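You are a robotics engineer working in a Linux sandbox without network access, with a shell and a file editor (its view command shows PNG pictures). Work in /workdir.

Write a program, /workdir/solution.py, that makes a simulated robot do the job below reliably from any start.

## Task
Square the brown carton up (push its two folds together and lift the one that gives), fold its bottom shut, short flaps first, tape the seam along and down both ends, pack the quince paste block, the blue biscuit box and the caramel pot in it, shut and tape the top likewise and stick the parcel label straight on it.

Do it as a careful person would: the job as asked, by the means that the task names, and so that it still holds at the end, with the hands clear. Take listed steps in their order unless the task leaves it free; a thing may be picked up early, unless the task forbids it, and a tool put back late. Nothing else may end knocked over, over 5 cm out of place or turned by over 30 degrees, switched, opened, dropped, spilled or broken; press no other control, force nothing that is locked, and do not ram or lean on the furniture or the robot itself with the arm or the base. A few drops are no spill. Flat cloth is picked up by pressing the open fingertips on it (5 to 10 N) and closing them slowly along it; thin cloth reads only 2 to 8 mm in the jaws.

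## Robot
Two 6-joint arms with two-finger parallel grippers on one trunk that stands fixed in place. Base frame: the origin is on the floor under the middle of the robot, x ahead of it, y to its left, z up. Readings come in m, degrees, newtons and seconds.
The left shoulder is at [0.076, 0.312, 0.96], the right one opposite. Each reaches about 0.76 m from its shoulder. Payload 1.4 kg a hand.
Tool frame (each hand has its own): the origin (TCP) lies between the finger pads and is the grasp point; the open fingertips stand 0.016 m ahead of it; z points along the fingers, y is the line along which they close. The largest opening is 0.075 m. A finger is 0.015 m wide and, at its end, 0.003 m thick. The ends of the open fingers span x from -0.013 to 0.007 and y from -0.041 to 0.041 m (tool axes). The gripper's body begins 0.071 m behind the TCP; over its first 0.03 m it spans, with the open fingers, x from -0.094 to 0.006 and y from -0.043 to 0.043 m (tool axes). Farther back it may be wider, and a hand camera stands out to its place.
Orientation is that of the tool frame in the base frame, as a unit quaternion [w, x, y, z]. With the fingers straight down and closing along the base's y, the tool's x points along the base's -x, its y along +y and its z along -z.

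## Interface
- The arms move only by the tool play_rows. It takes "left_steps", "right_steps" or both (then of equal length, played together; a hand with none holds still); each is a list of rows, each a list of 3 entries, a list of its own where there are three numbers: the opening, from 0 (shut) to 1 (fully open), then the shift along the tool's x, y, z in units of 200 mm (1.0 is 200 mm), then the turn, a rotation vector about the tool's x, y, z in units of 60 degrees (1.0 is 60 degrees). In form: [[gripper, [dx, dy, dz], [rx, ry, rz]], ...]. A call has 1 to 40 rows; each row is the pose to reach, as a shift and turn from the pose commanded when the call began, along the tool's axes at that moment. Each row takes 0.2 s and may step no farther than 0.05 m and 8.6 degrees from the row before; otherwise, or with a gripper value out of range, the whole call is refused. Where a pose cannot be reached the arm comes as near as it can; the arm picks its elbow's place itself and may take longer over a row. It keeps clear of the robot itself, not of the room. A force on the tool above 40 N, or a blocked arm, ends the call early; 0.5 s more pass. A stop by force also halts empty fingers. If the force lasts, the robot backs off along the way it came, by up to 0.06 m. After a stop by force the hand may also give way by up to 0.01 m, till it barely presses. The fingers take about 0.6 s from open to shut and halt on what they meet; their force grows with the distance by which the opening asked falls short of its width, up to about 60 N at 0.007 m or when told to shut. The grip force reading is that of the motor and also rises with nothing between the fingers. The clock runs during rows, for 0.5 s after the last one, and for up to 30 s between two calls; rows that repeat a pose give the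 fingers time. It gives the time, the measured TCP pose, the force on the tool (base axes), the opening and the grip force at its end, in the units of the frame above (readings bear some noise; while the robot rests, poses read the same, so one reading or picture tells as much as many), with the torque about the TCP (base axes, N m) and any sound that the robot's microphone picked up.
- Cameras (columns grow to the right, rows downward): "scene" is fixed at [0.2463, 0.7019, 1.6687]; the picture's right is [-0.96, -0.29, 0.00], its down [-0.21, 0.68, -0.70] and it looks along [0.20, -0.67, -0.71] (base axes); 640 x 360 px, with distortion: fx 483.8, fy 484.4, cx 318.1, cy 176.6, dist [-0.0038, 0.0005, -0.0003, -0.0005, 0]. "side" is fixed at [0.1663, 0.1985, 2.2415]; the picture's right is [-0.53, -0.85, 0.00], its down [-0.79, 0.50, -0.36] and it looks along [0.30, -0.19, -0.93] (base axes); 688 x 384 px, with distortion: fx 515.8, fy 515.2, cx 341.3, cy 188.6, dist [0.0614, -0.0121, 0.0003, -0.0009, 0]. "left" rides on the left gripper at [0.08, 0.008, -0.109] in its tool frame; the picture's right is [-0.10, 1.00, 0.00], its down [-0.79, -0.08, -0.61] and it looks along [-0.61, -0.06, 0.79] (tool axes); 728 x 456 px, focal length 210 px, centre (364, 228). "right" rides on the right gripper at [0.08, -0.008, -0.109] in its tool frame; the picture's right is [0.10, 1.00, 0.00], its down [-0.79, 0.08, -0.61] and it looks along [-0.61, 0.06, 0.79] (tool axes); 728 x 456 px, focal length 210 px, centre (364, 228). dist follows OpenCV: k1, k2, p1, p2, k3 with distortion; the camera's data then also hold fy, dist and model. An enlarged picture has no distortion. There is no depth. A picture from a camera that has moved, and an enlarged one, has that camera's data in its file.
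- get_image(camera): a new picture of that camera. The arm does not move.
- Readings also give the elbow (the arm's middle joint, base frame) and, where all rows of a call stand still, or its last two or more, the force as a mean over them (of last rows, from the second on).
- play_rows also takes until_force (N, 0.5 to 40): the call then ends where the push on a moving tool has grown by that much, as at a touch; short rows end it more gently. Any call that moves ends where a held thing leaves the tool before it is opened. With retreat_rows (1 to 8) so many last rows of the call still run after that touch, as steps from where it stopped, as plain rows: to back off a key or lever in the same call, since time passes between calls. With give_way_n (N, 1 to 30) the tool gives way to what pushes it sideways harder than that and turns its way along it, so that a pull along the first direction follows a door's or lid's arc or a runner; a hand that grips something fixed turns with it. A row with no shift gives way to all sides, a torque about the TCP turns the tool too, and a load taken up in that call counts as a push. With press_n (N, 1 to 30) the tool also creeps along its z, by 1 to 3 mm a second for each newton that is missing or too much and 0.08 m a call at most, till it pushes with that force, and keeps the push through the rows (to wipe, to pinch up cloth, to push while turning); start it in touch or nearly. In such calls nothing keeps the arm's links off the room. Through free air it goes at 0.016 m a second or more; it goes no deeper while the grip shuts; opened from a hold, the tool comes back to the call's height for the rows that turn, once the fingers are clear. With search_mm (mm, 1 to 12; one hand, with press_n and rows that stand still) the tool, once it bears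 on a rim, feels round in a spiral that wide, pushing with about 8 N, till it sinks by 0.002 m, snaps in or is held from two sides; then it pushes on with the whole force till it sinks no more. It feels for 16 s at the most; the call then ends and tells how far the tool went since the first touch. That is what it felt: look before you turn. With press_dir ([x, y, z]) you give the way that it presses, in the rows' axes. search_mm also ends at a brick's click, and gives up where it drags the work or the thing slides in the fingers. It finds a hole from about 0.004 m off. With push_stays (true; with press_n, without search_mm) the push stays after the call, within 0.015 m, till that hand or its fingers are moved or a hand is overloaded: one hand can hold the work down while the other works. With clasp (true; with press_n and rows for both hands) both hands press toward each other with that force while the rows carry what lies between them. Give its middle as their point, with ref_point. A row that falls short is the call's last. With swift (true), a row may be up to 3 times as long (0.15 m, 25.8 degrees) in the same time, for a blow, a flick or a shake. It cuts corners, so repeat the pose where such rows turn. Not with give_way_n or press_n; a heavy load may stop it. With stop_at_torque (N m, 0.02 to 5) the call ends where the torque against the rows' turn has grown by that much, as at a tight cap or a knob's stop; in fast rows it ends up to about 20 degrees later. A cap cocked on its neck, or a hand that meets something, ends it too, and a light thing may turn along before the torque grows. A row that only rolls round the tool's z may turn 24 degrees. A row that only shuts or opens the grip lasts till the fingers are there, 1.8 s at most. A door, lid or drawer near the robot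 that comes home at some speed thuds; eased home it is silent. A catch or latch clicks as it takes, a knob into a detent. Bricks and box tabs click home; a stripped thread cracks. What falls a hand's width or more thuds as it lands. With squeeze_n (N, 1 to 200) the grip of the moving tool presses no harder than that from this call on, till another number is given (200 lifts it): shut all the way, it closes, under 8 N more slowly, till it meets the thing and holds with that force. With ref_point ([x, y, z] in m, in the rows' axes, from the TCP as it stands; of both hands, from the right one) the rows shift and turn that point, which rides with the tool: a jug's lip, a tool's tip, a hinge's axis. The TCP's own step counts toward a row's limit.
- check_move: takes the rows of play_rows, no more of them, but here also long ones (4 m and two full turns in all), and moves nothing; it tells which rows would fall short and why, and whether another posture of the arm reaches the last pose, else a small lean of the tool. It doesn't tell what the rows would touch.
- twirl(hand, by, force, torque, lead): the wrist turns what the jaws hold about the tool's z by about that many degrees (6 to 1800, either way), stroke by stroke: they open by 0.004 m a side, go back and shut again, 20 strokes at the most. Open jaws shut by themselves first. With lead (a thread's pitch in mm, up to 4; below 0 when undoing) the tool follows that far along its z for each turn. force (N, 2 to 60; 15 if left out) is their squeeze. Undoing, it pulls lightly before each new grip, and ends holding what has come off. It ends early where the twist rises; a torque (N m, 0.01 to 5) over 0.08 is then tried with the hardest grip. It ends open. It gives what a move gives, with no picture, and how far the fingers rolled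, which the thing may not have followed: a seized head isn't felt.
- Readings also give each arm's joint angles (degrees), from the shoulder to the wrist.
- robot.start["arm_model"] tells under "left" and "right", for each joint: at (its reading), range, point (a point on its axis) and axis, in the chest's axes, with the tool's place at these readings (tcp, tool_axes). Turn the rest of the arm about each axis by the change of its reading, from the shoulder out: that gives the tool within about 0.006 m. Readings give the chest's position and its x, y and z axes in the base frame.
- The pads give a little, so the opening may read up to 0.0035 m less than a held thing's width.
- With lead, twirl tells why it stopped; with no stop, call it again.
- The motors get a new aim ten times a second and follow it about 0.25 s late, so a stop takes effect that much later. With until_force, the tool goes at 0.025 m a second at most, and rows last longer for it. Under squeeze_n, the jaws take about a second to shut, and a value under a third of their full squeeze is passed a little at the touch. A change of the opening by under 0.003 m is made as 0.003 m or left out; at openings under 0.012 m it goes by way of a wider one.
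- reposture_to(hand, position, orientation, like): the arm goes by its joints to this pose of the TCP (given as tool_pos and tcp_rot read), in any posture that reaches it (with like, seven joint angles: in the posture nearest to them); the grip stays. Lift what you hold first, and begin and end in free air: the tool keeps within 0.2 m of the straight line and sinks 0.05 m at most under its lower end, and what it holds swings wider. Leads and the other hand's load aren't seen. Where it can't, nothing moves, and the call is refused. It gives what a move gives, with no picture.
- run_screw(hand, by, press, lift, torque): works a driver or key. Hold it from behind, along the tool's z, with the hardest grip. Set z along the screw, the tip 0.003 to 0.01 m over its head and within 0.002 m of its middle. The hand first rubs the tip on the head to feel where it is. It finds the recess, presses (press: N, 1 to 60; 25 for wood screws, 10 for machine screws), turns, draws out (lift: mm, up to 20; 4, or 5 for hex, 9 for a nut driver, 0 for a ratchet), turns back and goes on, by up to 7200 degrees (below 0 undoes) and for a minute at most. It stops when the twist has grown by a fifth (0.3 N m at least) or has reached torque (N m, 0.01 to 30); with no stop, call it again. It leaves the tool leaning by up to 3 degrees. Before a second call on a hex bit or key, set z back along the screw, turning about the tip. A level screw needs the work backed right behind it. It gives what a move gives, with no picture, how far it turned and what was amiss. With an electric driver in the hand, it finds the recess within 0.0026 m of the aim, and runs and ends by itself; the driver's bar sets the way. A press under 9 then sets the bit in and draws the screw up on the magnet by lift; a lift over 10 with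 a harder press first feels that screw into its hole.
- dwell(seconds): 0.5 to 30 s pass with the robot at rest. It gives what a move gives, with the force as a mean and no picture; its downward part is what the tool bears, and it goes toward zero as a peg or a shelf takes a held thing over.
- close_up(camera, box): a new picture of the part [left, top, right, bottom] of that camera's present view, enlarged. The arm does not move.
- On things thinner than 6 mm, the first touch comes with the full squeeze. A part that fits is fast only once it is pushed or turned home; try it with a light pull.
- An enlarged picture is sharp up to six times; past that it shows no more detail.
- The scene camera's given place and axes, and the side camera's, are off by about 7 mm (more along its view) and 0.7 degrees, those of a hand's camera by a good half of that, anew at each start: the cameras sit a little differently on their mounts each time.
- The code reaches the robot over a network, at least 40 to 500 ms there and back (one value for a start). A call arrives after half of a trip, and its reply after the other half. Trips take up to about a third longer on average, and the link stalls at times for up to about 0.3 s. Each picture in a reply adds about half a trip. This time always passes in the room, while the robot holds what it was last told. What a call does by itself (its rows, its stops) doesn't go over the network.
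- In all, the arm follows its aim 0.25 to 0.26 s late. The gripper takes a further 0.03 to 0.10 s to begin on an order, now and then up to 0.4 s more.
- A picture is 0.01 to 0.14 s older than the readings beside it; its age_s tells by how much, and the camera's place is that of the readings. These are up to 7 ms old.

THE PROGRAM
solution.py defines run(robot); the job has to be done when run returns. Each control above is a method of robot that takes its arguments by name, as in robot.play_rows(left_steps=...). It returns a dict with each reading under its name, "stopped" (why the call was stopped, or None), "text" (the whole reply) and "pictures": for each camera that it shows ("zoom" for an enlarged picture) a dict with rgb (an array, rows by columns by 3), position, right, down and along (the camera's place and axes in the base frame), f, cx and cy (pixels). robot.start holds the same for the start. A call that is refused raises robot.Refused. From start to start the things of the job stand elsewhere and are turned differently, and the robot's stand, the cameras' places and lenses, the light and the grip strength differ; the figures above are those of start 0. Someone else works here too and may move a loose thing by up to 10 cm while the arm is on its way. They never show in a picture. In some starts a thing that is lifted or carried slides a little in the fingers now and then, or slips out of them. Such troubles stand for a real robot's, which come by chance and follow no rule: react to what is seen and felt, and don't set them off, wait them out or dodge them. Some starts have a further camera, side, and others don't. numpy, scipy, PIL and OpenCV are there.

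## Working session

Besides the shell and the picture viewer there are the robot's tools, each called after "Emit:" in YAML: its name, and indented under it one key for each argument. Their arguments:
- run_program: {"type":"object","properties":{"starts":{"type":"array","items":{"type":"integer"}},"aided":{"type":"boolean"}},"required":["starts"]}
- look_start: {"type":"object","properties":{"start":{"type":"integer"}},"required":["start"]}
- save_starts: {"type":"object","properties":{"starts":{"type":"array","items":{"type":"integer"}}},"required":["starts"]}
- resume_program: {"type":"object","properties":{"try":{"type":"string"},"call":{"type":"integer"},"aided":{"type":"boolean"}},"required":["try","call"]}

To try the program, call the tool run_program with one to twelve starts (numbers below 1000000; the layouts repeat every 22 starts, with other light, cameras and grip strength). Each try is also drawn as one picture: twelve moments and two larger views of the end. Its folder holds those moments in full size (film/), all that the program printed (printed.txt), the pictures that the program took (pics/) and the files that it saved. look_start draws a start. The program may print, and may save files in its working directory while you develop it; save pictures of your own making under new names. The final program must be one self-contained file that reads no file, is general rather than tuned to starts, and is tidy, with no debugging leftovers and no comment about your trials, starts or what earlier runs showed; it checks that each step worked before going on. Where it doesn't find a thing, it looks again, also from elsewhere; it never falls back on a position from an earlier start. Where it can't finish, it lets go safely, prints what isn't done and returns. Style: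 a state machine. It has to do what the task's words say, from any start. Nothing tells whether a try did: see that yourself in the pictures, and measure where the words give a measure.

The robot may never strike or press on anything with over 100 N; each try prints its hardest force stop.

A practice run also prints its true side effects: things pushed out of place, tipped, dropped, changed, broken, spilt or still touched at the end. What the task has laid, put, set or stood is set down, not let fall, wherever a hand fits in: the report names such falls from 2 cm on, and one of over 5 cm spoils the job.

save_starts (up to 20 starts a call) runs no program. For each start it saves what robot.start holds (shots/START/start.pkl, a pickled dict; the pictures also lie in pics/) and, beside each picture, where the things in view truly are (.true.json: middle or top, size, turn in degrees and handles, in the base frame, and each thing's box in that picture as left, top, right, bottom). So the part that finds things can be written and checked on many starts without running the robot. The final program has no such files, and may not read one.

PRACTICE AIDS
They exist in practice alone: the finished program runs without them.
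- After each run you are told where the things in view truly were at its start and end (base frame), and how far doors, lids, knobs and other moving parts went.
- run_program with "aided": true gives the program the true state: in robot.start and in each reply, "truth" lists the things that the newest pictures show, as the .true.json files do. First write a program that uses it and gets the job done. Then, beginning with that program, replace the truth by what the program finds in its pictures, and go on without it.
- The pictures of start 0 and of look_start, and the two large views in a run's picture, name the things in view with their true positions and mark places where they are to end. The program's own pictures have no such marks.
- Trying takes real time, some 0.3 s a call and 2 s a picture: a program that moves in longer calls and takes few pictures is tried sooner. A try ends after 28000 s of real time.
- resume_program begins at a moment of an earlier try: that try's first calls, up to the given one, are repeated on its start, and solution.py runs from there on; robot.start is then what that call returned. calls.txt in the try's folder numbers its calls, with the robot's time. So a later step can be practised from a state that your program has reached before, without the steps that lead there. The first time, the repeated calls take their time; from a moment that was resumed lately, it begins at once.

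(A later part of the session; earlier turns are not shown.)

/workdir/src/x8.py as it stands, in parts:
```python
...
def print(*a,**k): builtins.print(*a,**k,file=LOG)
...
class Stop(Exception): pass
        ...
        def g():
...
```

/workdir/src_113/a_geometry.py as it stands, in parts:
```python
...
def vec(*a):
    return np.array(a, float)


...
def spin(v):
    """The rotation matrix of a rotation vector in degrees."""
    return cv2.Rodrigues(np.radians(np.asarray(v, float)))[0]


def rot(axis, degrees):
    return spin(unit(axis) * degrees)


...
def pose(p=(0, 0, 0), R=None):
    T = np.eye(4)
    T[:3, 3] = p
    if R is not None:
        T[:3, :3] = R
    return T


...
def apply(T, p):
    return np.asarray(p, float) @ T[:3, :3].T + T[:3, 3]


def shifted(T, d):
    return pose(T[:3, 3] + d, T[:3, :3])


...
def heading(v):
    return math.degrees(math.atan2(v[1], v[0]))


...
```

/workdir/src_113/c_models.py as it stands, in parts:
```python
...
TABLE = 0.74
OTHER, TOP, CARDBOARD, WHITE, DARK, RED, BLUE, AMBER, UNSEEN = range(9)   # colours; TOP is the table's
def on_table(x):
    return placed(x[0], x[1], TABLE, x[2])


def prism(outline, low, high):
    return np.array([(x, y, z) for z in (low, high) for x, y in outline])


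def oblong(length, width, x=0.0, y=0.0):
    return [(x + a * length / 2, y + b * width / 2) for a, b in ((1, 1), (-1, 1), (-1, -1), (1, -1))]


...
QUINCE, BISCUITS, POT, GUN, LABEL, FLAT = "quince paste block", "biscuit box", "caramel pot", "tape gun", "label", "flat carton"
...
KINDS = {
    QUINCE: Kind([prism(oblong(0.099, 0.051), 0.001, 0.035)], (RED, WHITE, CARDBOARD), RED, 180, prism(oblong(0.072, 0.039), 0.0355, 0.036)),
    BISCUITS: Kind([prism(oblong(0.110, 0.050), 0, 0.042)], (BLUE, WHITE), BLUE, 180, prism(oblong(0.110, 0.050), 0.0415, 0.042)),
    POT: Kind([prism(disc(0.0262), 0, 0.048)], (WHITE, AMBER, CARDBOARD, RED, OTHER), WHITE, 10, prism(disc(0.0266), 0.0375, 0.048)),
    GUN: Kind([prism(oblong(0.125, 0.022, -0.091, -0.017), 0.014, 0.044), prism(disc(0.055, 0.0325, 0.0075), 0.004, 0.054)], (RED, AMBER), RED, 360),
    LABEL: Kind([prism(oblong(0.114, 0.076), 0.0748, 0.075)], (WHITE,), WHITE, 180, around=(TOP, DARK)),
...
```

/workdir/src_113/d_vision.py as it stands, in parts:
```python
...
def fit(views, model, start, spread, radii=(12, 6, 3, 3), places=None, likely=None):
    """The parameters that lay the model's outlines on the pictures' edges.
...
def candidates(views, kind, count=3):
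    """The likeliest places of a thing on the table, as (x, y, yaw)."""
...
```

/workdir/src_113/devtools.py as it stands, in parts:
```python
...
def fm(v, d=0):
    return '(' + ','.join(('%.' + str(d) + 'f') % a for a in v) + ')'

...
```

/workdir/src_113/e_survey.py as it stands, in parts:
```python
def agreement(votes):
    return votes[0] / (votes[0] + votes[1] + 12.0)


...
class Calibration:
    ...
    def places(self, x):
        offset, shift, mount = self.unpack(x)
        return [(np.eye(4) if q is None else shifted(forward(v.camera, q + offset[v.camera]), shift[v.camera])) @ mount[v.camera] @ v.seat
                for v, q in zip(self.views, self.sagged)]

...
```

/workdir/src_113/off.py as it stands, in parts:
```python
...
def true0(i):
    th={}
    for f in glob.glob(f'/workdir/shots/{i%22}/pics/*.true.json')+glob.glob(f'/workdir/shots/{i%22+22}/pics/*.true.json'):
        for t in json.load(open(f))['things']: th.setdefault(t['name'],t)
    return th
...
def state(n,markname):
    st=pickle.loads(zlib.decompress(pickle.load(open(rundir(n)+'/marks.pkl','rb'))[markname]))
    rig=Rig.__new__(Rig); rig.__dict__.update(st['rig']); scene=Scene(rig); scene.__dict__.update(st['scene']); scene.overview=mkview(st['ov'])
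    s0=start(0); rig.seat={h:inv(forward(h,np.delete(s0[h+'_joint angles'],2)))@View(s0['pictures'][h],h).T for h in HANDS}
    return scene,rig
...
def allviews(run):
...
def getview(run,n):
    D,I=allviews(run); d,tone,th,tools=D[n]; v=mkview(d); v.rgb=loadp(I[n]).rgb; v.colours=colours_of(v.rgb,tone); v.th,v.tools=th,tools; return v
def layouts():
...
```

```bash
cd /workdir/src; cat off.py; sed -n 1,12p e_survey.py; grep -n "^def \|^class " d_vision.py a_geometry.py i_flaps.py k_pack.py devtools.py; grep -n "def candidates" -A28 d_vision.py; grep -n "^def fit" -A32 d_vision.py
```

```text
import os,pickle,json,glob,sys
for p in sorted(glob.glob('/workdir/src/?_*.py'))+['/workdir/src/devtools.py']: exec(compile(open(p).read(),p,'exec'))
def start(i): return pickle.load(open(f'/workdir/shots/{i}/start.pkl','rb'))
def true0(i):
    th={}
    for f in glob.glob(f'/workdir/shots/{i%22}/pics/*.true.json')+glob.glob(f'/workdir/shots/{i%22+22}/pics/*.true.json'):
        for t in json.load(open(f))['things']: th.setdefault(t['name'],t)
    return th
def rundir(n):
    a=str(n).split(':'); return glob.glob(f'/workdir/runs/{int(a[0]):03d}_'+('start'+a[1] if len(a)>1 else '*'))[0]
def loadv(n,name):
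    b=rundir(n)+'/'+name
    v=View.__new__(View); v.camera='scene'; v.__dict__.update(pickle.load(open(b+'.pkl','rb'))); v.rgb=np.array(Image.open(b+'.png').convert('RGB')); return v
def loadp(path):
    d=json.load(open(path.replace('.png','.json'))); d['rgb']=np.array(Image.open(path).convert('RGB')); return View(d,path.split('_')[-1][:-4])
def ortho(v,origin,ex,ey,xr,yr,res,grid=0.02):
    """image columns along ex, rows along -ey"""
    xs=np.arange(xr[0],xr[1],res); ys=np.arange(yr[1],yr[0],-res)
    P=np.asarray(origin)+xs[None,:,None]*ex+ys[:,None,None]*ey
    uv=v.project(P).astype('f4'); im=cv2.remap(v.rgb,uv[...,0],uv[...,1],cv2.INTER_LINEAR)
    im=np.clip((im/255.)**0.7*255*1.15,0,255).astype('u1')
    if grid:
        for g in np.arange(math.ceil(xr[0]/grid),xr[1]/grid):
            c=int(round((g*grid-xr[0])/res))
            if c<im.shape[1]: im[::5,c]=(255,255,0); cv2.putText(im,'%d'%round(g*grid*1000),(c+1,10),0,0.35,(255,255,255),1)
        for g in np.arange(math.ceil(yr[0]/grid),yr[1]/grid):
            r=int(round((yr[1]-g*grid)/res))
            if r<im.shape[0]: im[r,::5]=(255,255,0); cv2.putText(im,'%d'%round(g*grid*1000),(1,r-1),0,0.35,(255,255,255),1)
    return im
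def put(ims,cols=2,out='/tmp/m.png'):
    h=max(i.shape[0] for i in ims); w=max(i.shape[1] for i in ims)
    W=np.zeros((h*((len(ims)+cols-1)//cols),w*cols,3),'u1')
    for j,i in enumerate(ims): W[(j//cols)*h:(j//cols)*h+i.shape[0],(j%cols)*w:(j%cols)*w+i.shape[1]]=i if i.ndim==3 else i[...,None]
    Image.fromarray(W).save(out)
def mkview(d):
    v=View.__new__(View); v.__dict__.update(d); return v
def survey(n):
    V,th=pickle.load(open(rundir(n)+'/survey.pkl','rb')); return [mkview(d) for d in V],th
def line(im,v,P,col,closed=True):
    P=np.asarray(P)
    if (apply(inv(v.T),P)[:,2]>0.03).all(): cv2.polylines(im,[np.int32(np.clip(v.project(P),-3000,3000)*16)],closed,col,1,cv2.LINE_AA,4)
def draw_truth(v,th):
    im=v.rgb.copy()
    for n,t in th.items():
        if 'carton' in n or 'size' not in t or 'gun' in n or 'feeder' in n: continue
        s=vec(*t['size'])/2; R=rot(Z,t['yaw']); c=np.array(t['centre'])
        line(im,v,[c+R@(s*(a,b,1)) for a,b in ((1,1),(1,-1),(-1,-1),(-1,1))],(0,255,0))
    C,sq,fl=true_carton(th)
    for w,e in FLAPS:
        if w in ('back','left') or sq>20:
            h,a,d,n,wd=flap_frame(w,e,fl.get((w,e),0),sq); line(im,v,apply(C,[h+a*wd/2,h+a*wd/2+d*FLAP,h-a*wd/2+d*FLAP,h-a*wd/2]),(255,255,0))
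    return im
def state(n,markname):
    st=pickle.loads(zlib.decompress(pickle.load(open(rundir(n)+'/marks.pkl','rb'))[markname]))
    rig=Rig.__new__(Rig); rig.__dict__.update(st['rig']); scene=Scene(rig); scene.__dict__.update(st['scene']); scene.overview=mkview(st['ov'])
    s0=start(0); rig.seat={h:inv(forward(h,np.delete(s0[h+'_joint angles'],2)))@View(s0['pictures'][h],h).T for h in HANDS}
    return scene,rig
def rebuild(rig,path,camera=None):
    v=loadp(path); cam=v.camera=camera or v.camera; zoomed='zoom' in path
    if cam in HANDS:
        v.seat=rig.seat[cam]; v.joints=inverse(cam,v.T@inv(v.seat)); v.T=rig.true_pose(cam,v.joints)@rig.mount[cam]@v.seat
    else: v.T=rig.mount[cam]@v.seat
    v.colours=colours_of(v.rgb,np.median(rig.table_tones[cam],axis=0) if hasattr(rig,'table_tones') else rig.table_tone[cam]); return v
def pics(n,cam): return sorted(glob.glob(f'{rundir(n)}/pics/*_{cam}.png'))
def drawn(v,bodies,cls=False):
    im=PAL[v.colours].copy() if cls else v.rgb.copy(); o=outline(v,v.T,bodies)
    if o:
        for p in o[3]: cv2.circle(im,tuple(np.int32(np.round(p))),1,(0,255,0),-1)
    return im
def shot_index(run):
    calls=[l.split() for l in open(rundir(run)+'/calls.txt') if l[0].isdigit()]
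    ns=[int(c[0]) for c in calls if c[-1] in ('get_image','close_up')]
    fs=sorted((p for p in glob.glob(rundir(run)+'/pics/*.png') if not os.path.basename(p).startswith('000_')),key=lambda p:int(os.path.basename(p).split('_')[0]))
    return dict(zip(ns[len(ns)-len(fs):],fs))
def shot(rig,run,call):
    p=shot_index(run)[call]; return rebuild(rig,p,'scene' if 'zoom' in p else None)
def bright(im): return np.clip((im/255.)**0.75*255,0,255).astype('u1')

_AV={}
def allviews(run):
    if run not in _AV:
        D={}; f=open(rundir(run)+'/views.pkl','rb')
        try:
            while True: r=pickle.load(f); D[r[0]]=r[1:]
        except EOFError: pass
        fs=sorted((p for p in glob.glob(rundir(run)+'/pics/*.png') if not os.path.basename(p).startswith('000_')),key=lambda p:int(os.path.basename(p).split('_')[0]))
        _AV[run]=D,shot_index(run)
    return _AV[run]
def getview(run,n):
    D,I=allviews(run); d,tone,th,tools=D[n]; v=mkview(d); v.rgb=loadp(I[n]).rgb; v.colours=colours_of(v.rgb,tone); v.th,v.tools=th,tools; return v
def layouts():
    out={}
    for d in sorted(glob.glob('/workdir/runs/*_start*')):
        r,s=os.path.basename(d).split('_start')
        if int(r)<77 or not os.path.exists(d+'/marks.pkl'): continue
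        m=[k for k in pickle.load(open(d+'/marks.pkl','rb')) if k.startswith('clear3')]
        if m: out[int(s)%22]=(r+':'+s,m[0])
    return dict(sorted(out.items()))

def agreement(votes):
    return votes[0] / (votes[0] + votes[1] + 12.0)


def refine(views, name, guess, radii=(12, 6, 3, 3)):
    """A thing's place near a guess, and how well the pictures agree with it."""
    kind = KINDS[name]
    x, votes = fit(views, lambda x: kind.at(on_table(x)), guess, (0.02, 0.02, 15 if kind.period > 10 else 1e-3), radii)
    return x, agreement(votes.sum(0))


d_vision.py:5:def tones(rgb):
d_vision.py:11:def table_tone(rgb):
d_vision.py:18:def colours_of(rgb, table):
d_vision.py:32:def colour_at(view, uv):
d_vision.py:37:def among(found, colours):
d_vision.py:43:def outline(view, T, bodies, spacing=5.0):
d_vision.py:72:def edge_near(view, at, normal, radius, inner, outer):
d_vision.py:90:def fit(views, model, start, spread, radii=(12, 6, 3, 3), places=None, likely=None):
d_vision.py:132:def contrast(view, bodies):
d_vision.py:142:def best_shift(view, bodies, T, shifts, doubt=1.0):
d_vision.py:154:def top_view(views, z):
d_vision.py:164:def stamp(kind, yaw, grown=0):
d_vision.py:172:def candidates(views, kind, count=3):
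a_geometry.py:18:class Trouble(Exception):
a_geometry.py:22:def sind(a):
a_geometry.py:26:def cosd(a):
a_geometry.py:30:def vec(*a):
a_geometry.py:34:def norm(v):
a_geometry.py:38:def unit(v):
a_geometry.py:42:def cross(a, b):
a_geometry.py:46:def spin(v):
a_geometry.py:51:def rot(axis, degrees):
a_geometry.py:55:def rotvec(R):
a_geometry.py:59:def angle_between(A, B):
a_geometry.py:63:def pose(p=(0, 0, 0), R=None):
a_geometry.py:71:def placed(x, y, z, yaw):
a_geometry.py:75:def inv(T):
a_geometry.py:79:def apply(T, p):
a_geometry.py:83:def shifted(T, d):
a_geometry.py:87:def turned(T, axis, degrees, about):
a_geometry.py:92:def blend(A, B, s):
a_geometry.py:96:def aim(z, x):
a_geometry.py:103:def wrap(a, period=360.0):
a_geometry.py:107:def heading(v):
a_geometry.py:111:def toward(degrees, pitch=0.0):
a_geometry.py:131:def side_of(hand):
a_geometry.py:135:def arm_base(hand):
a_geometry.py:139:def chain(hand, q):
a_geometry.py:155:def forward(hand, q):
a_geometry.py:159:def levers(hand, q, point):
a_geometry.py:165:def inverse(hand, T, shift=np.zeros(3)):
a_geometry.py:189:def sag(hand, q):
a_geometry.py:194:def at_point(p, R, point=TIP):
a_geometry.py:202:class View:
i_flaps.py:9:def lean_axes(along, across, camera):
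i_flaps.py:14:def flap_normal(out, a):
i_flaps.py:18:def on_flap(out, a, along, off=0.0):
i_flaps.py:24:def from_end(hand, lean):
i_flaps.py:29:def arrive(scene, widths, **poses):
i_flaps.py:39:def bend_outward(scene, flaps, most, forces):
i_flaps.py:55:def spread_long_flaps(scene):
i_flaps.py:62:def flare_short_flaps(scene):
i_flaps.py:69:def fold_short_flaps(scene):
i_flaps.py:93:def half_folded(scene):
i_flaps.py:98:def fold_first_flaps(scene):
i_flaps.py:137:def flap_pinch(a):
i_flaps.py:142:def on_left_flap(a, lean=0.0):
i_flaps.py:147:def slide_way(scene, spot):
i_flaps.py:155:def carry_by_flap(scene, spot, G):
i_flaps.py:171:def fold_second_long_flap(scene):
k_pack.py:9:def sideways(hand, tip, inward, camera, tilt):
k_pack.py:20:def clasping(rig, width):
k_pack.py:32:def cramped(rig, stage):
k_pack.py:38:def turning_hold(scene):
k_pack.py:45:def turn_over(scene):
k_pack.py:61:def shove(scene, spot):
k_pack.py:79:def shift_open_carton(scene, spot):
k_pack.py:87:def take_again(scene, name, G):
k_pack.py:108:def pack(scene, name):
devtools.py:8:class Spy:
devtools.py:20:def plain(o):
devtools.py:23:def mark(scene, name, extra=None):
devtools.py:30:def begin(robot):
devtools.py:42:def save(view, name, extra=None):
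devtools.py:45:def status(rig, tag='', hands=HANDS):
devtools.py:52:def fm(v, d=0):
devtools.py:55:def zoom_at(rig, camera, p, half, name=None):
devtools.py:60:def truth(rig):
devtools.py:63:def true_carton(th, square=None):
devtools.py:84:def show_truth(rig, tag=''):
devtools.py:89:def view_pose(rig, hand, target, direction, dist, floor=0.80):
devtools.py:106:def true_place(th,name):
devtools.py:111:def wrap3(d,kind): return vec(d[0],d[1],wrap(d[2],kind.period))
devtools.py:113:def save_views(views, name, extra=None):
devtools.py:115:def things(scene, tag=''):
devtools.py:119:def tube_err(scene, tag, share=None):
devtools.py:123:def true_box(th, hd):
devtools.py:131:def box_err(scene, tag, share=None):
devtools.py:135:def _v(self, *a, **k):
devtools.py:141:def true_roller(scene, G):
devtools.py:153:def true_slide(rig, name, T):
devtools.py:157:def _vw(self, reply, camera, name):
devtools.py:164:def _fl(self, *a):
172:def candidates(views, kind, count=3):
173-    """The likeliest places of a thing on the table, as (x, y, yaw)."""
174-    high = np.concatenate(kind.bodies)[:, 2].max()
175-    low, top = top_view(views, TABLE + max(0.008, high - 0.036)), top_view(views, TABLE + high - 0.003)
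176-    own = top[list(kind.colours)].sum(0)
177-    inside = own + low[kind.telling] + top[WHITE] * (WHITE in kind.colours)
178-    scores, yaws = [], np.arange(0, kind.period, 10.0) - kind.period // 20 * 10
179-    for yaw in yaws:
180-        core = stamp(kind, yaw)
181-        ring = stamp(kind, yaw, 5) - stamp(kind, yaw, 2)
182-        scores.append(cv2.filter2D(inside, -1, core / core.sum()) - 1.5 * cv2.filter2D(own, -1, ring / ring.sum()))
183-    turn, score, found = np.argmax(scores, axis=0), np.max(scores, axis=0), []
184-    for _ in range(count):
185-        cell = np.unravel_index(np.argmax(score), score.shape)
186-        found.append(vec(*GRID[cell], yaws[turn[cell]]))
187-        score[np.linalg.norm(GRID - GRID[cell], axis=2) < 0.04] = -9
188-    return found
90:def fit(views, model, start, spread, radii=(12, 6, 3, 3), places=None, likely=None):
91-    """The parameters that lay the model's outlines on the pictures' edges.
92-
93-    model(x) lists things as (bodies, own colours, colours around); places(x), if given, the cameras' poses.
94-    Also returns, for each thing, how many outline points agree with the pictures and how many speak against them."""
95-    x, spread = np.array(start, float), np.asarray(spread, float)
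96-    places = places or (lambda x: [view.T for view in views])
97-    f, c = np.array([view.f for view in views]), np.array([view.c for view in views])
98-    for radius in radii:
99-        marks, first, things, cameras = [], 0, model(x), places(x)
100-        votes = np.zeros((len(things), 2))
101-        for k, (bodies, inner, outer) in enumerate(things):
102-            for i, view in enumerate(views):
103-                points = outline(view, cameras[i], bodies)
104-                if points:
105-                    a, b, share, at, normal = points
106-                    shift, against = edge_near(view, at, normal, radius, inner, outer)
107-                    agree = np.abs(shift) < 2
108-                    votes[k] += agree.sum(), (against & ~agree).sum()
109-                    marks.append(np.column_stack([a + first, b + first, np.full(len(a), i), share, at + shift[:, None] * normal, normal]))
110-            first += sum(map(len, bodies))
111-        marks = np.concatenate(marks or [np.zeros((0, 8))])
112-        marks = marks[~np.isnan(marks[:, 4])]
113-        if len(marks) < 8:
114-            break
115-        a, b, i = marks[:, :3].astype(int).T
116-
117-        def misfit(x):
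118-            corners, T = np.concatenate([body for thing in model(x) for body in thing[0]]), np.array(places(x))[i]
119-            local = np.einsum("nji,nj->ni", T[:, :3, :3], corners[a] + marks[:, 3:4] * (corners[b] - corners[a]) - T[:, :3, 3])
120-            return ((local[:, :2] / local[:, 2:] * f[i] + c[i] - marks[:, 4:6]) * marks[:, 6:]).sum(1)
121-
122-        off = misfit(x)
```

```bash
cd /workdir/src; python3 - <<'E'
import pickle
for r,n in (('121','v476'),('120','v529'),('120','v502')):
    V,th=pickle.load(open(f'/workdir/runs/118_start{r}/{n}.pkl','rb'))
    print(list(th)); print(th.get('tape gun'))
E
```

```text
['brown carton', 'quince paste block', 'brown carton inside', 'blue biscuit box', 'caramel pot', 'parcel label', 'brown carton back top flap', 'brown carton left top flap', 'brown carton back wall', 'brown carton front top flap', 'brown carton left wall', 'brown carton right top flap', 'brown carton left bottom flap', 'brown carton back bottom flap', 'brown carton right wall', 'brown carton front bottom flap']
None
['brown carton', 'quince paste block', 'brown carton inside', 'blue biscuit box', 'caramel pot', 'parcel label', 'brown carton left top flap', 'brown carton back top flap', 'brown carton back wall', 'brown carton left wall', 'brown carton front top flap', 'brown carton right top flap', 'brown carton left bottom flap', 'brown carton back bottom flap', 'brown carton right wall', 'brown carton front bottom flap']
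None
['brown carton', 'quince paste block', 'brown carton inside', 'blue biscuit box', 'caramel pot', 'parcel label', 'brown carton left top flap', 'brown carton back top flap', 'brown carton back wall', 'brown carton left wall', 'brown carton front top flap', 'brown carton right top flap', 'brown carton left bottom flap', 'brown carton back bottom flap', 'red tape gun', 'brown carton right wall']
None
```

```bash
cd /workdir/src; sed -n 1,45p devtools.py; sed -n 104,175p devtools.py; sed -n 1,85p k_pack.py; sed -n 40,90p d_vision.py; sed -n 150,171p d_vision.py
```

```text
# ---------------------------------------------------------------- DEV ONLY
import pickle, zlib, base64, copy, traceback, time
from PIL import Image
np.set_printoptions(precision=4, suppress=True, linewidth=200)


class Spy:
    def __init__(self, robot, n):
        self._r = robot; self.n = n; self.start = robot.start; self.Refused = robot.Refused; self.last = None; self.th = {}; self.fresh = {}
    def __getattr__(self, name):
        f = getattr(self._r, name)
        def g(**k):
            r = f(**k); self.n += 1; self.last = r; self.th.update({t['name']: t for t in r.get('truth') or []}); self.fresh.update({t['name']: t for t in r.get('truth') or []} if name in ('get_image', 'close_up') else {})
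            extra = [l for l in r['text'].split('\n') if not any(l.startswith(p) for p in ('t:', 'left_', 'right_', 'chest', 'taken', 'left joints allow', 'right joints allow', 'stops so far')) and 'times; it has' not in l and not l.startswith('heard: rip')]
            if extra and name not in ('check_move','reposture_to'): print('   [%d %s]' % (self.n, name), ' | '.join(extra).replace('; the commanded pose is now the measured one','')[:200])
            return r
        return g

def plain(o):
    return o
SAVED = {}
def mark(scene, name, extra=None):
    rig = scene.rig; keep = rig.robot; rig.robot = None; ov = scene.overview; rgb = ov.rgb; ov.rgb = None; ov.colours = np.zeros(ov.colours.shape, np.uint8)
    SAVED[name] = zlib.compress(pickle.dumps(dict(n=keep.n, rig=rig.__dict__, scene={k: v for k, v in scene.__dict__.items() if k not in ('rig', 'overview')}, ov=ov.__dict__, extra=extra)))
    rig.robot = keep; ov.rgb = rgb
    pickle.dump(SAVED, open('marks.pkl', 'wb'))
    print('MARK', name, 't%.0f' % rig.now.get('t'))

def begin(robot):
    st = pickle.loads(zlib.decompress(base64.b64decode(RESUME))) if RESUME else None
    rig = Rig.__new__(Rig)
    spy = Spy(robot, st['n'] if st else 0)
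    scene = Scene(rig)
    if st:
        rig.__dict__.update(st['rig']); rig.robot = spy; scene.__dict__.update(st['scene'])
        scene.overview = View.__new__(View); scene.overview.__dict__.update(st['ov'])
    else:
        rig.__init__(spy)
    return scene, rig, (st['extra'] if st else None)

def save(view, name, extra=None):
    Image.fromarray(view.rgb).save(name + '.png'); pickle.dump(dict(T=view.T, f=view.f, c=view.c, camera=view.camera, extra=extra), open(name + '.pkl', 'wb'))

def status(rig, tag='', hands=HANDS):
PAL=np.uint8([(120,0,120),(60,90,130),(200,160,100),(255,255,255),(40,40,40),(255,0,0),(0,0,255),(255,200,0),(0,255,0)])
TRUE_NAME={QUINCE:'quince paste block',BISCUITS:'blue biscuit box',POT:'caramel pot',GUN:'red tape gun',LABEL:'parcel label'}; TRUE_NAME.update({l:TRUE_NAME[n] for n,l in ON_SIDE.items()})
def true_place(th,name):
    if name==FLAT:
        T=true_carton(th)[0]@inv(FLAT_TO_TUBE); return vec(T[0,3],T[1,3],heading(T[:3,0]))
    t=th.get(TRUE_NAME[name])
    return vec(np.nan,np.nan,np.nan) if t is None else vec(*t['centre'][:2],t['yaw']+(90 if name==LABEL else 0))
def wrap3(d,kind): return vec(d[0],d[1],wrap(d[2],kind.period))

def save_views(views, name, extra=None):
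    pickle.dump(([dict(v.__dict__) for v in views], extra), open(name + '.pkl', 'wb'))
def things(scene, tag=''):
    th = scene.rig.robot.th
    print(tag, ' '.join('%s%s%s' % (n[0].upper(), fm(p * (1000, 1000, 1)), 'e' + fm(wrap3(p - true_place(th, n), KINDS[n]) * (1000, 1000, n != POT))) for n, p in scene.places.items() if n in GOODS))

def tube_err(scene, tag, share=None):
    T, sq, fl = true_carton(scene.rig.robot.fresh); F = T @ inv(FLAT_TO_TUBE)
    t = vec(F[0, 3], F[1, 3], heading(F[:3, 0]), sq)
    print(tag, 'tube', fm(scene.tube * (1000, 1000, 1, 1)), 'e', fm((scene.tube - t) * (1000, 1000, 1, 1)), 'tilt%.0f' % math.degrees(math.acos(min(1, F[2, 2]))), '' if share is None else 'a%.2f' % share)
def true_box(th, hd):
    T, sq, fl = true_carton(th)
    end = 'top' if T[2, 0] > 0 else 'bottom'; up = T[:3, 0] * np.sign(T[2, 0])
    mid = apply(T, (0, -cosd(sq) * SHORT / 2, 0)) + up * HIGH / 2
    h = hd + wrap(heading(T[:3, 1]) - hd, 180); R = rot(Z, h)
    ang = [fl.get((max(WALLS, key=lambda w: (T[:3, :3] @ wall_frame(w, sq)[2]) @ (R @ d)), end), np.nan) for d in (-Y, X, Y, -X)]
    u = T[:3, :3] @ wall_frame('left', sq)[1]; u = R.T @ u; u = u * np.sign(u[1])
    return vec(mid[0], mid[1], h, math.degrees(math.atan2(u[1], -u[0])), *ang), mid[2], math.degrees(math.acos(min(1, up[2])))
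def box_err(scene, tag, share=None):
    t, z, tilt = true_box(scene.rig.robot.fresh, scene.box[2]); k = (1000, 1000, 1, 1, 1, 1, 1, 1)
    print(tag, 'box', fm(t * k), 'e', fm((scene.box - t) * k), ('z%.0f tilt%.0f' % (1000 * z, tilt)) if tilt > 1.5 else '', '' if share is None else 'a%.2f' % share)
_views = Scene.views
def _v(self, *a, **k):
    self.rig.robot.fresh = {}
    v = _views(self, *a, **k); save_views(v, 'v%03d' % self.rig.robot.n, dict(self.rig.robot.fresh)); return v
Scene.views = _v

GUN_MIDDLE = vec(-0.1415, 0.0505, 0)
def true_roller(scene, G):
    rig = scene.rig; rig.robot.fresh = {}; rig.robot.get_image(camera='scene'); th = rig.robot.fresh
    t = th.get('red tape gun'); S0 = rig.tool('right') @ inv(G)
    if t is None: return '(?)'
    def res(x):
        S = S0 @ pose(x[:3], Rotation.from_rotvec(x[3:]).as_matrix())
        return np.r_[apply(S, GUN_MIDDLE) - t['centre'], apply(S, GUN_MIDDLE + vec(-0.0934, -0.017, 0)) - t['handles'][0],
                     0.001 * (math.degrees(math.acos(S[2, 2])) - t['tilt']), 0.001 * wrap(heading(S[:3, 0]) - t['yaw']) * math.hypot(S[0, 0], S[1, 0]), 0.02 * x[3]]
    x = least_squares(res, np.zeros(6)).x
    b, z, _ = true_box(th, scene.box[2]); S = inv(placed(b[0], b[1], z, b[2])) @ S0 @ pose(x[:3], Rotation.from_rotvec(x[3:]).as_matrix())
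    return 'T' + fm([*(1000 * S[:3, 3]), math.degrees(math.atan2(-S[2, 0], S[2, 1])), heading(cross(Z, S[:3, 2])), math.degrees(math.asin(S[2, 2]))])

def true_slide(rig, name, T):
    t = truth(rig).get(TRUE_NAME[name])
    return 'T?' if t is None else 'T' + fm(1000 * (apply(inv(T), t['centre']) - KINDS[name].size[2] / 2 * Z)) + 'tilt%.0f' % t['tilt']
_view = Rig.view
def _vw(self, reply, camera, name):
    v = _view(self, reply, camera, name)
    if isinstance(self.robot, Spy):
        with open('views.pkl', 'ab') as f: pickle.dump((self.robot.n, {k: x for k, x in v.__dict__.items() if k not in ('rgb', 'colours')}, np.median(self.table_tones[camera], axis=0), truth(self), {h: self.tool(h) for h in HANDS}), f)
    return v
Rig.view = _vw
_follow = Gun.follow
def _fl(self, *a):
    try: _follow(self, *a)
    finally:
        try: print(' R' + fm(1000 * self.roller()) + true_roller(self.scene, self.grip))
        except Exception: print(' R?')
Gun.follow = _fl


# ================================================================ turning the carton over and packing it

PACKING = {POT: (-0.066, 0.0), BISCUITS: (0.032, 0.0), QUINCE: (0.032, 0.042)}   # in this order: place along the seam, height above the floor
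TURNING_DEPTH, TURNING_WIDTH = 0.066, 0.045                                       # below the rim; between a hand's fingertips


def sideways(hand, tip, inward, camera, tilt):
    """The pose whose fingers point inward and down by the tilt, as far as the wrist can swing."""
    T = at_point(tip, aim(inward, camera))
    for _ in range(3):
        ahead = unit((apply(T, WRIST_IN_TOOL) - arm_base(hand)) * (1, 1, 0))
        share = max(inward @ ahead, 0.12)
        z = math.sqrt(1 - share ** 2) * side_of(hand) * cross(ahead, Z) + share * ahead - max(math.tan(math.radians(tilt)), 0.3 * share) * Z
        T = at_point(tip, aim(z, camera), vec(-0.003, 0, 0.016))
    return T


def clasping(rig, width):
    """What gives both hands' commands for the long walls on either side of a frame F in the carton."""
    def clasp(F, roll, tilt, push=7.0, gap=0.0):
        stage = {}
        for h in HANDS:
            out = side_of(h) * F[:3, 1]
            T = sideways(h, F[:3, 3] + (SHORT / 2 + CARD + gap) * out, -out, F[:3, :3] @ rot(Y, roll) @ X, tilt)
            stage[h] = rig.order(h, shifted(T, abs(T[:3, 1] @ out) * width / 2 * out), push * (0.07 * Z - out))
        return stage
    return clasp


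def cramped(rig, stage):
    """Whether the right wrist would come too near to the robot's body."""
    wrist = chain("right", rig.motors("right", stage["right"]))[0][3] + rig.shift["right"] * X
    return clearance(pose(wrist), vec((0, 0, 0, 0.041)), [ROBOT_BODY]) < 0


def turning_hold(scene):
    """How far beyond its middle the carton has to be clasped for turning, lest the right wrist be cramped."""
    clasp = clasping(scene.rig, TURNING_WIDTH)
    return next((along for along in (0, 0.007, 0.014, 0.021)
                 if not cramped(scene.rig, clasp(scene.rim() @ pose((along, 0, -TURNING_DEPTH)), 0, 7, 0, 0.022))), 0.028)


def turn_over(scene):
    """Clasps the carton by its long walls, rolls it over in the air and sets it on its taped bottom."""
    rig, clasp, along, x = scene.rig, clasping(scene.rig, TURNING_WIDTH), turning_hold(scene), packing_spot(scene)[0] + 0.01
    first, high = scene.rim() @ pose((along, 0, -TURNING_DEPTH)), pose((0.43, 0, TABLE + 0.185))
    last = pose((x - along, -0.07, TABLE + TURNING_DEPTH + CARD))
    arrive(scene, {h: TURNING_WIDTH for h in HANDS}, **clasp(first, 0, 7, 0, 0.022))
    rig.go(clasp(first, 0, 7, 0), clasp(first, 0, 7), step=0.008)
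    rig.go(*[clasp(shifted(blend(first, high, s), 0.015 * sind(180 * s) * Z), 0, 7 - 7 * s) for s in np.linspace(0.1, 1, 10)], step=0.015)
    rig.go(*[clasp(high, roll, 0) for roll in range(10, 181, 10)], turn=6)
    rig.go(*[clasp(blend(high, shifted(last, 0.02 * Z), s), 180, 20 * s) for s in np.linspace(0.2, 1, 5)], step=0.015)
    rig.go(clasp(shifted(last, -0.003 * Z), 180, 20), step=0.006)
    rig.go(clasp(last, 180, 20, 0), clasp(last, 180, 20, 0, 0.025), step=0.008)
    rig.go(clasp(shifted(last, 0.17 * Z), 180, 30, 0, 0.04))
    scene.box, scene.legs = vec(x, -0.07, 0, scene.box[3], *UPRIGHT), False


def shove(scene, spot):
    """Slides the folded carton toward a spot between both hands: along its seam, where it may slip, or else across it."""
    rig, W, here, clasp = scene.rig, scene.rim(), scene.box[:3], clasping(scene.rig, 0.075)
    turn = wrap(spot[2] - here[2], 180)
    ways = np.column_stack([toward(here[2]), toward(here[2] + 90 + turn / 2)])
    along, across = np.linalg.solve(ways[:2], (spot - here)[:2])
    lengthwise = abs(along) > min(0.05, max(abs(across), abs(turn) / 300))
    change = ways[:, 0] * along if lengthwise else ways[:, 1] * across + turn * Z
    holds = [pose((x, 0, -0.06 if scene.legs else -0.022)) for x in (0, 0.015, 0.03)]
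    hold = next((F for F in holds if not cramped(rig, clasp(W @ F, 90, 50, 0, 0.02))), holds[-1])
    way = [rim_frame(here + s * change, scene.legs) @ hold for s in np.linspace(0, 1, 9)]
    push = 14 if lengthwise and not scene.legs else 6
    arrive(scene, {h: 0.075 for h in HANDS}, **clasp(way[0], 90, 50, 0, 0.02))
    rig.go(clasp(way[0], 90, 50, 0), *[clasp(F, 90, 50, push) for F in way], clasp(way[-1], 90, 50, 0), clasp(way[-1], 90, 50, 0, 0.02), step=0.01)
    rig.go(clasp(shifted(way[-1], 0.13 * Z), 90, 50, 0, 0.03))
    scene.box[:3] += change


def shift_open_carton(scene, spot):
    """Slides the open carton to a spot by the middle of a long flap."""
    rig = scene.rig
    carry_by_flap(scene, spot, pose((0.01, 0.072, 0.052), lean_axes(30, 0, 180)))
    rig.jaws(right=0.03)
    rig.move("right", rig.eased("right", rig.cmd["right"] @ pose(-0.075 * Z)))

    return table[found]


def outline(view, T, bodies, spacing=5.0):
    """Points on the bodies' common outline as (corner, corner, share between them), their pixels and outward normals."""
    corners = np.concatenate(bodies)
    local = apply(inv(T), corners)
    if local[:, 2].min() < 0.015:
        return None
    uv = local[:, :2] / local[:, 2:] * view.f + view.c
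    height, width = view.colours.shape
    cover, edges, first = np.zeros((height, width), np.uint8), [], 0
    for body in bodies:
        hull = first + cv2.convexHull(uv[first:first + len(body)].astype(np.float32), returnPoints=False).ravel()
        cv2.fillConvexPoly(cover, np.int32(np.clip(uv[hull], -2e4, 2e4) * 8), 1, shift=3)
        edges.append(np.column_stack([hull, np.roll(hull, -1)]))
        first += len(body)
    edges = np.concatenate(edges)
    run = uv[edges[:, 1]] - uv[edges[:, 0]]
    length = np.linalg.norm(run, axis=1) + 1e-9
    count = np.minimum(np.round(length / spacing), 80).astype(int)
    which = np.repeat(np.arange(len(edges)), count)
    share = (np.arange(len(which)) - np.repeat(np.cumsum(count) - count, count) + 0.5) / count[which]
    a, b = edges[which].T
    points = local[a] + share[:, None] * (local[b] - local[a])
    at, normal = points[:, :2] / points[:, 2:] * view.f + view.c, (run[:, ::-1] * (1, -1) / length[:, None])[which]
    beside = np.int32(np.round(at + 2.5 * normal))
    free = (beside > 3).all(1) & (beside < (width - 4, height - 4)).all(1)
    free[free] = cover[beside[free, 1], beside[free, 0]] == 0
    return (a[free], b[free], share[free], at[free], normal[free]) if free.any() else None


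def edge_near(view, at, normal, radius, inner, outer):
    """How far along each normal the colour changes from inner to outer (nan if it doesn't), and where it speaks against an edge."""
    reach = np.arange(-radius - 3, radius + 4)
    line = (at[:, None] + reach[:, None] * normal[:, None]).astype(np.float32)
    found = colour_at(view, line)
    inside, outside = among(found, inner), among(found, outer)
    tone = cv2.remap(view.rgb, line[..., 0], line[..., 1], cv2.INTER_LINEAR).astype(np.float32)
    change = np.linalg.norm(tone[:, 2:] - tone[:, :-2], axis=2)
    gate = (inside[:, :-6] | inside[:, 1:-5]) & (outside[:, 6:] | outside[:, 5:-1])
    best = np.argmax(gate * change[:, 2:-2] / (1 + np.abs(reach[3:-3]) / radius), axis=1)
    rows = np.arange(len(at))
    before, peak, after = (change[rows, best + k] for k in (1, 2, 3))
    shift = best - radius + np.clip((after - before) / np.maximum(2 * (2 * peak - before - after), 1e-3), -1, 1)
    middle = radius + 3
    against = (found[:, middle - 3] == TOP) & (found[:, middle + 3] == TOP) | inside[:, middle - 3] & inside[:, middle + 3]
    return np.where(gate[rows, best], shift, np.nan), against


def fit(views, model, start, spread, radii=(12, 6, 3, 3), places=None, likely=None):
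CELL = 0.004
GRID = np.dstack(np.meshgrid(np.arange(0.2, 1.0, CELL), np.arange(-0.9, 0.62, CELL), indexing="ij"))


def top_view(views, z):
    """For each colour, the share of the views that show it at each cell of a level; hands in the way don't count."""
    points = np.dstack([GRID, np.full(GRID.shape[:2], z)])
    counts = np.zeros((UNSEEN + 1,) + GRID.shape[:2], np.float32)
    for view in views:
        found = colour_at(view, view.project(points))
        counts += found == np.arange(UNSEEN + 1)[:, None, None]
    return counts / (counts[:UNSEEN].sum(0) - 0.7 * counts[DARK] + 0.3)


def stamp(kind, yaw, grown=0):
    half = int(np.abs(np.concatenate(kind.bodies)[:, :2]).max() * 1.3 / CELL) + 8
    mask = np.zeros((2 * half + 1, 2 * half + 1), np.uint8)
    for body in kind.bodies:
        cv2.fillConvexPoly(mask, cv2.convexHull(np.int32(((body @ rot(Z, yaw).T)[:, 1::-1] / CELL + half) * 8)), 1, shift=3)
    return cv2.dilate(mask, np.ones((2 * grown + 1,) * 2, np.uint8)).astype(np.float32)
```

```bash
cd /workdir/src; python3 - <<'E'
exec(open('/workdir/src/off.py').read())
for i in range(22):
    th=true0(i); g=th.get('red tape gun'); l=th.get('parcel label')
    print(i, fm(vec(*g['centre'])*1000), g['yaw'], fm(vec(*l['centre'])*1000), [k for k in th if 'carton' not in k] if i==0 else '')
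print(true0(0)['red tape gun'])
E
```

```text
Traceback (most recent call last):
  File "<stdin>", line 4, in <module>
TypeError: 'NoneType' object is not subscriptable
```

```bash
cd /workdir/src; python3 - <<'E'
exec(open('/workdir/src/off.py').read())
for k,(r,m) in layouts().items():
    sc,rig=state(r,m); e=sc.edges[:,0]
    print(k, r, fm(sc.places[GUN]*(1000,1000,1)), fm(sc.places[LABEL]*(1000,1000,1)), 'table x',fm(1000*vec(e[:,0].min(),e[:,0].max())),'y',fm(1000*vec(e[:,1].min(),e[:,1].max())), rig.cameras[-1], fm(sc.overview.T[:3,3],2))
print([k for k in true0(0) if 'carton' not in k])
print(true0(0)['red tape gun'])
E
```

```text
0 100:22 (628,-499,11) (723,29,-13) table x (352,996) y (-832,444) side (0.32,-0.99,1.78)
1 112:45 (540,-489,9) (622,198,-29) table x (248,952) y (-780,504) side (0.19,-0.63,1.47)
2 118:112 (559,-682,-4) (653,-113,20) table x (296,996) y (-900,300) side (0.19,-1.19,1.81)
3 118:113 (557,-661,17) (747,9,-21) table x (340,996) y (-900,348) side (0.17,0.44,1.67)
4 118:114 (569,-603,-8) (695,-113,11) table x (340,996) y (-896,400) side (0.01,0.75,1.83)
5 118:115 (560,-646,34) (685,-46,-17) table x (300,996) y (-900,352) side (-0.12,-0.72,1.46)
6 118:116 (579,-480,15) (680,137,28) table x (300,996) y (-844,448) side (0.35,-0.77,1.38)
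7 118:117 (536,-528,-13) (700,110,-11) table x (304,996) y (-844,444) side (0.33,0.57,1.67)
8 118:118 (704,-502,6) (756,-31,-9) table x (400,996) y (-840,448) side (0.40,0.59,1.67)
9 112:97 (605,-645,25) (712,14,25) table x (384,996) y (-900,300) side (0.20,-0.92,1.94)
10 118:120 (505,-502,-4) (639,43,-5) table x (248,956) y (-840,448) side (0.26,-0.82,1.39)
11 118:121 (538,-538,26) (702,36,-10) table x (308,996) y (-892,392) side (0.17,-0.82,1.48)
12 118:122 (495,-659,-10) (650,-141,2) table x (200,956) y (-900,300) side (-0.35,-1.04,1.54)
13 118:123 (518,-461,11) (666,113,-0) table x (304,996) y (-792,500) side (0.35,-0.78,1.40)
14 100:80 (513,-566,11) (661,6,0) table x (296,996) y (-900,396) side (0.14,0.46,1.72)
15 100:37 (590,-515,8) (703,-81,-0) table x (344,996) y (-896,396) side (0.11,0.39,1.75)
16 112:60 (566,-565,11) (713,9,-0) table x (344,996) y (-892,396) side (0.42,-0.83,1.49)
17 100:61 (596,-492,7) (665,67,-3) table x (296,996) y (-844,448) side (0.16,-0.82,1.41)
18 114:106 (549,-595,6) (664,-82,19) table x (300,996) y (-900,352) side (0.16,-0.87,1.43)
19 112:63 (466,-461,11) (610,114,0) table x (244,948) y (-788,496) side (0.31,-0.64,1.59)
20 112:64 (451,-513,5) (628,44,-24) table x (248,952) y (-844,440) side (0.20,-0.75,1.53)
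21 100:21 (543,-506,-3) (672,187,-10) table x (304,996) y (-792,496) side (0.28,-0.72,1.47)
['quince paste block', 'blue biscuit box', 'caramel pot', 'parcel label']Traceback (most recent call last):
  File "<stdin>", line 6, in <module>
KeyError: 'red tape gun'
```

```bash
cd /workdir/src; sed -n 116,200p a_geometry.py; python3 - <<'E'
exec(open('/workdir/src/off.py').read())
for r in ('118:120','118:121'):
    D,I=allviews(r)
    ns=[n for n in D if n>(476 if r[-1]=='1' else 520)][:34]
    print([(n,D[n][0]['camera'][:2]) for n in ns])
    print([D[n][2].get('red tape gun') for n in ns if D[n][2].get('red tape gun')][:1])
E
```

```text
# ================================================================ arm kinematics

LIMITS = np.array([[-148, 173], [-88, 118], [25, 175], [-88, 88], [2, 178], [-118, 118]], float)
UPPER_ARM, FOREARM, WRIST_LINK = 0.264, vec(0.245, 0, 0.06), 0.074
WRIST_IN_TOOL = vec(-0.044, 0, -0.1663)
TOOL_AT_ZERO = np.column_stack([-Z, Y, X])
TIP = vec(0, 0, 0.016)
STRAIGHT_EDGE = vec(0.006, 0, 0.016)                       # the fingertips' corner on the camera's side
MOTOR_GIVE = np.degrees(1 / vec(80, 80, 80, 10, 10, 10))   # degrees for a newton metre, seen in the readings
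GEAR_GIVE = vec(0.05, 0.05, 0.05, 0.5, 0.5, 0.5)           # the same behind the readings
MOST_BEND = 38                                             # a hand that is held farther off its command counts as blocked
STRETCHED, FADING = vec(0.493, 0.515), vec(0, 0.6)         # an arm's shift along itself fades as it stretches to these lengths
HAND_MIDDLE, BORNE = vec(-0.03, 0, -0.1), vec(0, 24, 12, 9, 13, 9)


def side_of(hand):
    return 1 if hand == "left" else -1


def arm_base(hand):
    return vec(0.06, 0.3 * side_of(hand), 0.96)


def chain(hand, q):
    """A point on each joint's axis, the axes, and the tool's pose at joint angles q."""
    s = side_of(hand)
    R = spin((0, 0, -s * q[0]))
    across = R[:, 1]
    shoulder = arm_base(hand) + 0.02 * R[:, 0]
    elbow = shoulder + R @ spin((0, q[1], 0)) @ (UPPER_ARM * Z)
    joint = elbow + R @ spin((0, q[1] + q[2] - 90, 0)) @ FOREARM
    R = R @ spin((0, q[1] + q[2] + q[3] - 90, 0))
    wrist, swing = joint + WRIST_LINK * R[:, 0], s * R[:, 2]
    R = R @ spin((0, 0, s * (q[4] - 90))) @ spin((-s * q[5], 0, 0)) @ TOOL_AT_ZERO
    points = np.array([arm_base(hand), shoulder, elbow, joint, wrist, wrist])
    axes = np.array([-s * Z, across, across, across, swing, -s * R[:, 2]])
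    return points, axes, pose(wrist - R @ WRIST_IN_TOOL, R)


def forward(hand, q):
    return chain(hand, q)[2]


def levers(hand, q, point):
    """How a point of the tool moves for a radian of each joint; one row a joint."""
    points, axes, T = chain(hand, q)
    return np.cross(axes, apply(T, point) - points)


def inverse(hand, T, shift=np.zeros(3)):
    """Joint angles for a tool pose, with the arm's foot shifted; beyond the arm's length the elbow's angle falls below its limit."""
    s = side_of(hand)
    w = apply(T, WRIST_IN_TOOL) - arm_base(hand) - shift
    yaw = heading(w)
    M = spin((0, 0, -yaw)) @ T[:3, :3] @ TOOL_AT_ZERO.T
    pitch = math.atan2(-M[2, 0], M[0, 0])
    swing = math.asin(max(-1.0, min(1.0, M[1, 0])))
    roll = math.atan2(-M[1, 2], M[1, 1])
    r = math.hypot(w[0], w[1]) - 0.02 - WRIST_LINK * math.cos(pitch)
    h = w[2] + WRIST_LINK * math.sin(pitch)
    fore, length = norm(FOREARM), math.hypot(r, h)
    lost = FADING * (shift @ (r * toward(yaw) + h * Z)) / length
    length += np.interp(length, STRETCHED - lost, lost)
    stretch = (length ** 2 - UPPER_ARM ** 2 - fore ** 2) / (2 * UPPER_ARM * fore)
    bend = math.acos(max(-1.0, min(1.0, stretch)))
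    q2 = math.atan2(r, h) - math.atan2(fore * math.sin(bend), UPPER_ARM + fore * math.cos(bend))
    q3 = bend + math.atan2(FOREARM[2], FOREARM[0])
    q = np.degrees([0, q2, q3, pitch - q2 - q3 + math.pi / 2, s * swing + math.pi / 2, -s * roll])
    q[0], q[3] = -s * yaw, wrap(q[3])
    q[2] -= 100 * max(0.0, stretch - 1)
    return q


def sag(hand, q):
    """How far the arm's weight turns the joints beyond their readings."""
    return -GEAR_GIVE * BORNE * levers(hand, q, HAND_MIDDLE)[:, 2]


def at_point(p, R, point=TIP):
    """The tool pose with these axes that has its given point at p."""
    return pose(np.asarray(p, float) - R @ point, R)


# ================================================================ pictures

[(527, 'sc'), (528, 'le'), (529, 'ri'), (531, 'ri'), (534, 'sc'), (535, 'ri'), (536, 'le'), (537, 'si'), (540, 'ri'), (542, 'ri'), (545, 'sc'), (556, 'sc'), (557, 'le'), (558, 'ri'), (560, 'ri'), (564, 'ri'), (567, 'sc'), (578, 'sc'), (579, 'le'), (580, 'ri'), (582, 'ri'), (587, 'ri'), (590, 'sc'), (601, 'sc'), (602, 'le'), (603, 'ri'), (605, 'ri'), (610, 'ri'), (613, 'sc'), (624, 'sc'), (625, 'le'), (626, 'ri')]
[{'name': 'red tape gun', 'centre': [0.63, -0.276, 0.769], 'size': [0.307, 0.125, 0.058], 'yaw': -122.0, 'tilt': 0, 'foot_top_z': [0.74, 0.798], 'handles': [[0.665, -0.187, 0.769]]}]
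[(478, 'ri'), (481, 'sc'), (482, 'ri'), (483, 'le'), (484, 'si'), (486, 'sc'), (487, 'ri'), (488, 'le'), (489, 'si'), (491, 'sc'), (492, 'ri'), (493, 'le'), (494, 'si'), (496, 'sc'), (497, 'ri'), (498, 'le'), (499, 'si'), (501, 'sc'), (502, 'ri'), (503, 'le'), (504, 'si'), (506, 'sc'), (507, 'ri'), (508, 'le'), (509, 'si'), (511, 'sc'), (522, 'sc'), (523, 'le'), (524, 'ri'), (526, 'ri'), (529, 'sc'), (530, 'ri'), (531, 'le'), (532, 'si')]
[{'name': 'red tape gun', 'centre': [0.66, -0.184, 0.808], 'size': [0.307, 0.125, 0.058], 'yaw': -62.0, 'tilt': 34, 'foot_top_z': [0.696, 0.92], 'handles': [[0.608, -0.119, 0.854]]}]
```

```bash
cd /workdir/src; cat > /tmp/t1.py <<'E'
exec(open('/workdir/src/off.py').read())
GUN_HULL = np.concatenate([*KINDS[GUN].bodies, prism(oblong(0.05, 0.06, 0.129, -0.032), 0, 0.058)])
def resting(place, roll=0, pitch=0):
    T = on_table(place) @ pose(R=rot(Y, pitch) @ rot(X, roll)) @ pose(-0.029 * Z)
    return shifted(T, (TABLE - apply(T, GUN_HULL)[:, 2].min()) * Z)
def see_gun(views, S, *wide):
    def frame(x): return S @ pose(x[:3], spin(x[3:]))
    x, votes = fit(views, lambda x: [([apply(frame(x), b) for b in KINDS[GUN].bodies], (RED, AMBER), (TOP, WHITE))], np.zeros(6), (0.02, 0.02, 0.02, 15, 15, 15), (*wide, 12, 6, 3, 3))
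    return frame(x), agreement(votes[0])
ims=[]
for r,ns in (('118:120',[534,535,536,537]),('118:120',[534,535,536]),('118:121',[481,482,483,484]),('118:121',[481,482,483]),('118:121',[481,482,483,487,492,497])):
    V=[getview(r,n) for n in ns]; t=time.time()
    C=candidates(V,KINDS[GUN],2); print([fm(c*(1000,1000,1)) for c in C])
    F=sorted([(*see_gun(V,resting(c,ro,pi),24),ro,pi) for c in C for ro in (0,90,180,270) for pi in (0,25)],key=lambda f:-f[1])
    print(time.time()-t,V[0].th['red tape gun'])
    for S,a,ro,pi in F[:6]: print('  ',ro,pi,'%.2f'%a,fm(1000*apply(S,0.029*Z)),'%.0f %.0f'%(heading(S[:3,0]),math.degrees(math.acos(S[2,2]))),fm(1000*apply(S,(-0.0934,-0.017,0.029))))
E
python3 /tmp/t1.py
```

```text
['(624,-280,-120)', '(580,-304,-30)']Traceback (most recent call last):
  File "/tmp/t1.py", line 15, in <module>
    print(time.time()-t,V[0].th['red tape gun'])
                        ~~~~~~~^^^^^^^^^^^^^^^^
KeyError: 'red tape gun'
```

```bash
cd /workdir/src; sed -i "s/,V\[0\].th\['red tape gun'\])/)/" /tmp/t1.py; python3 /tmp/t1.py
```

```text
['(624,-280,-120)', '(580,-304,-30)']
0.4239037036895752
   0 0 0.82 (627,-280,766) -122 3 (662,-191,765)
   0 25 0.81 (626,-280,767) -122 1 (660,-192,767)
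   180 0 0.71 (589,-291,769) -26 179 (513,-234,770)
   180 0 0.67 (631,-282,767) -105 178 (671,-196,765)
   180 25 0.65 (629,-282,770) -105 177 (670,-196,769)
   270 0 0.57 (588,-298,777) -30 90 (509,-252,804)
['(624,-280,-120)', '(588,-324,20)']
0.377683162689209
   0 0 0.80 (627,-279,766) -121 1 (661,-191,765)
   0 25 0.73 (621,-287,786) -121 36 (646,-213,840)
   180 0 0.65 (632,-282,766) -106 178 (674,-196,762)
   270 0 0.52 (630,-280,770) -106 120 (664,-192,781)
   0 0 0.49 (589,-326,762) 17 4 (505,-370,757)
   180 25 0.49 (620,-286,786) -99 158 (650,-203,819)
['(664,-192,-60)', '(712,-232,130)']
0.40619945526123047
   0 25 0.81 (668,-189,806) -61 34 (615,-125,852)
   0 0 0.80 (669,-190,804) -61 34 (617,-127,850)
   180 0 0.74 (672,-187,802) -44 147 (624,-118,846)
   180 25 0.74 (672,-186,802) -44 147 (624,-117,846)
   90 0 0.70 (665,-194,807) -53 112 (619,-121,847)
   90 25 0.70 (660,-201,815) -56 113 (617,-124,850)
['(724,8,-150)', '(716,-32,-140)']
0.34902453422546387
   90 0 0.17 (701,-28,782) -145 96 (777,24,762)
   180 0 0.15 (698,-16,784) -132 168 (772,40,765)
   0 0 0.14 (715,-20,769) -140 6 (774,53,759)
   0 0 0.10 (722,11,773) -156 4 (800,64,767)
   180 0 0.08 (727,7,775) -150 176 (816,39,778)
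   0 25 0.07 (719,-4,809) -153 32 (781,47,859)
['(736,-8,-140)', '(708,-44,20)']
0.38703250885009766
   0 25 0.53 (709,-42,797) 14 38 (635,-77,845)
   180 0 0.52 (708,-44,793) 27 143 (632,-66,847)
   180 25 0.51 (708,-37,798) 30 143 (632,-63,848)
   0 0 0.41 (730,-42,782) 35 36 (667,-105,814)
   0 0 0.37 (746,-6,771) -142 28 (808,62,750)
   270 0 0.36 (701,-45,786) 24 94 (636,-73,849)
```

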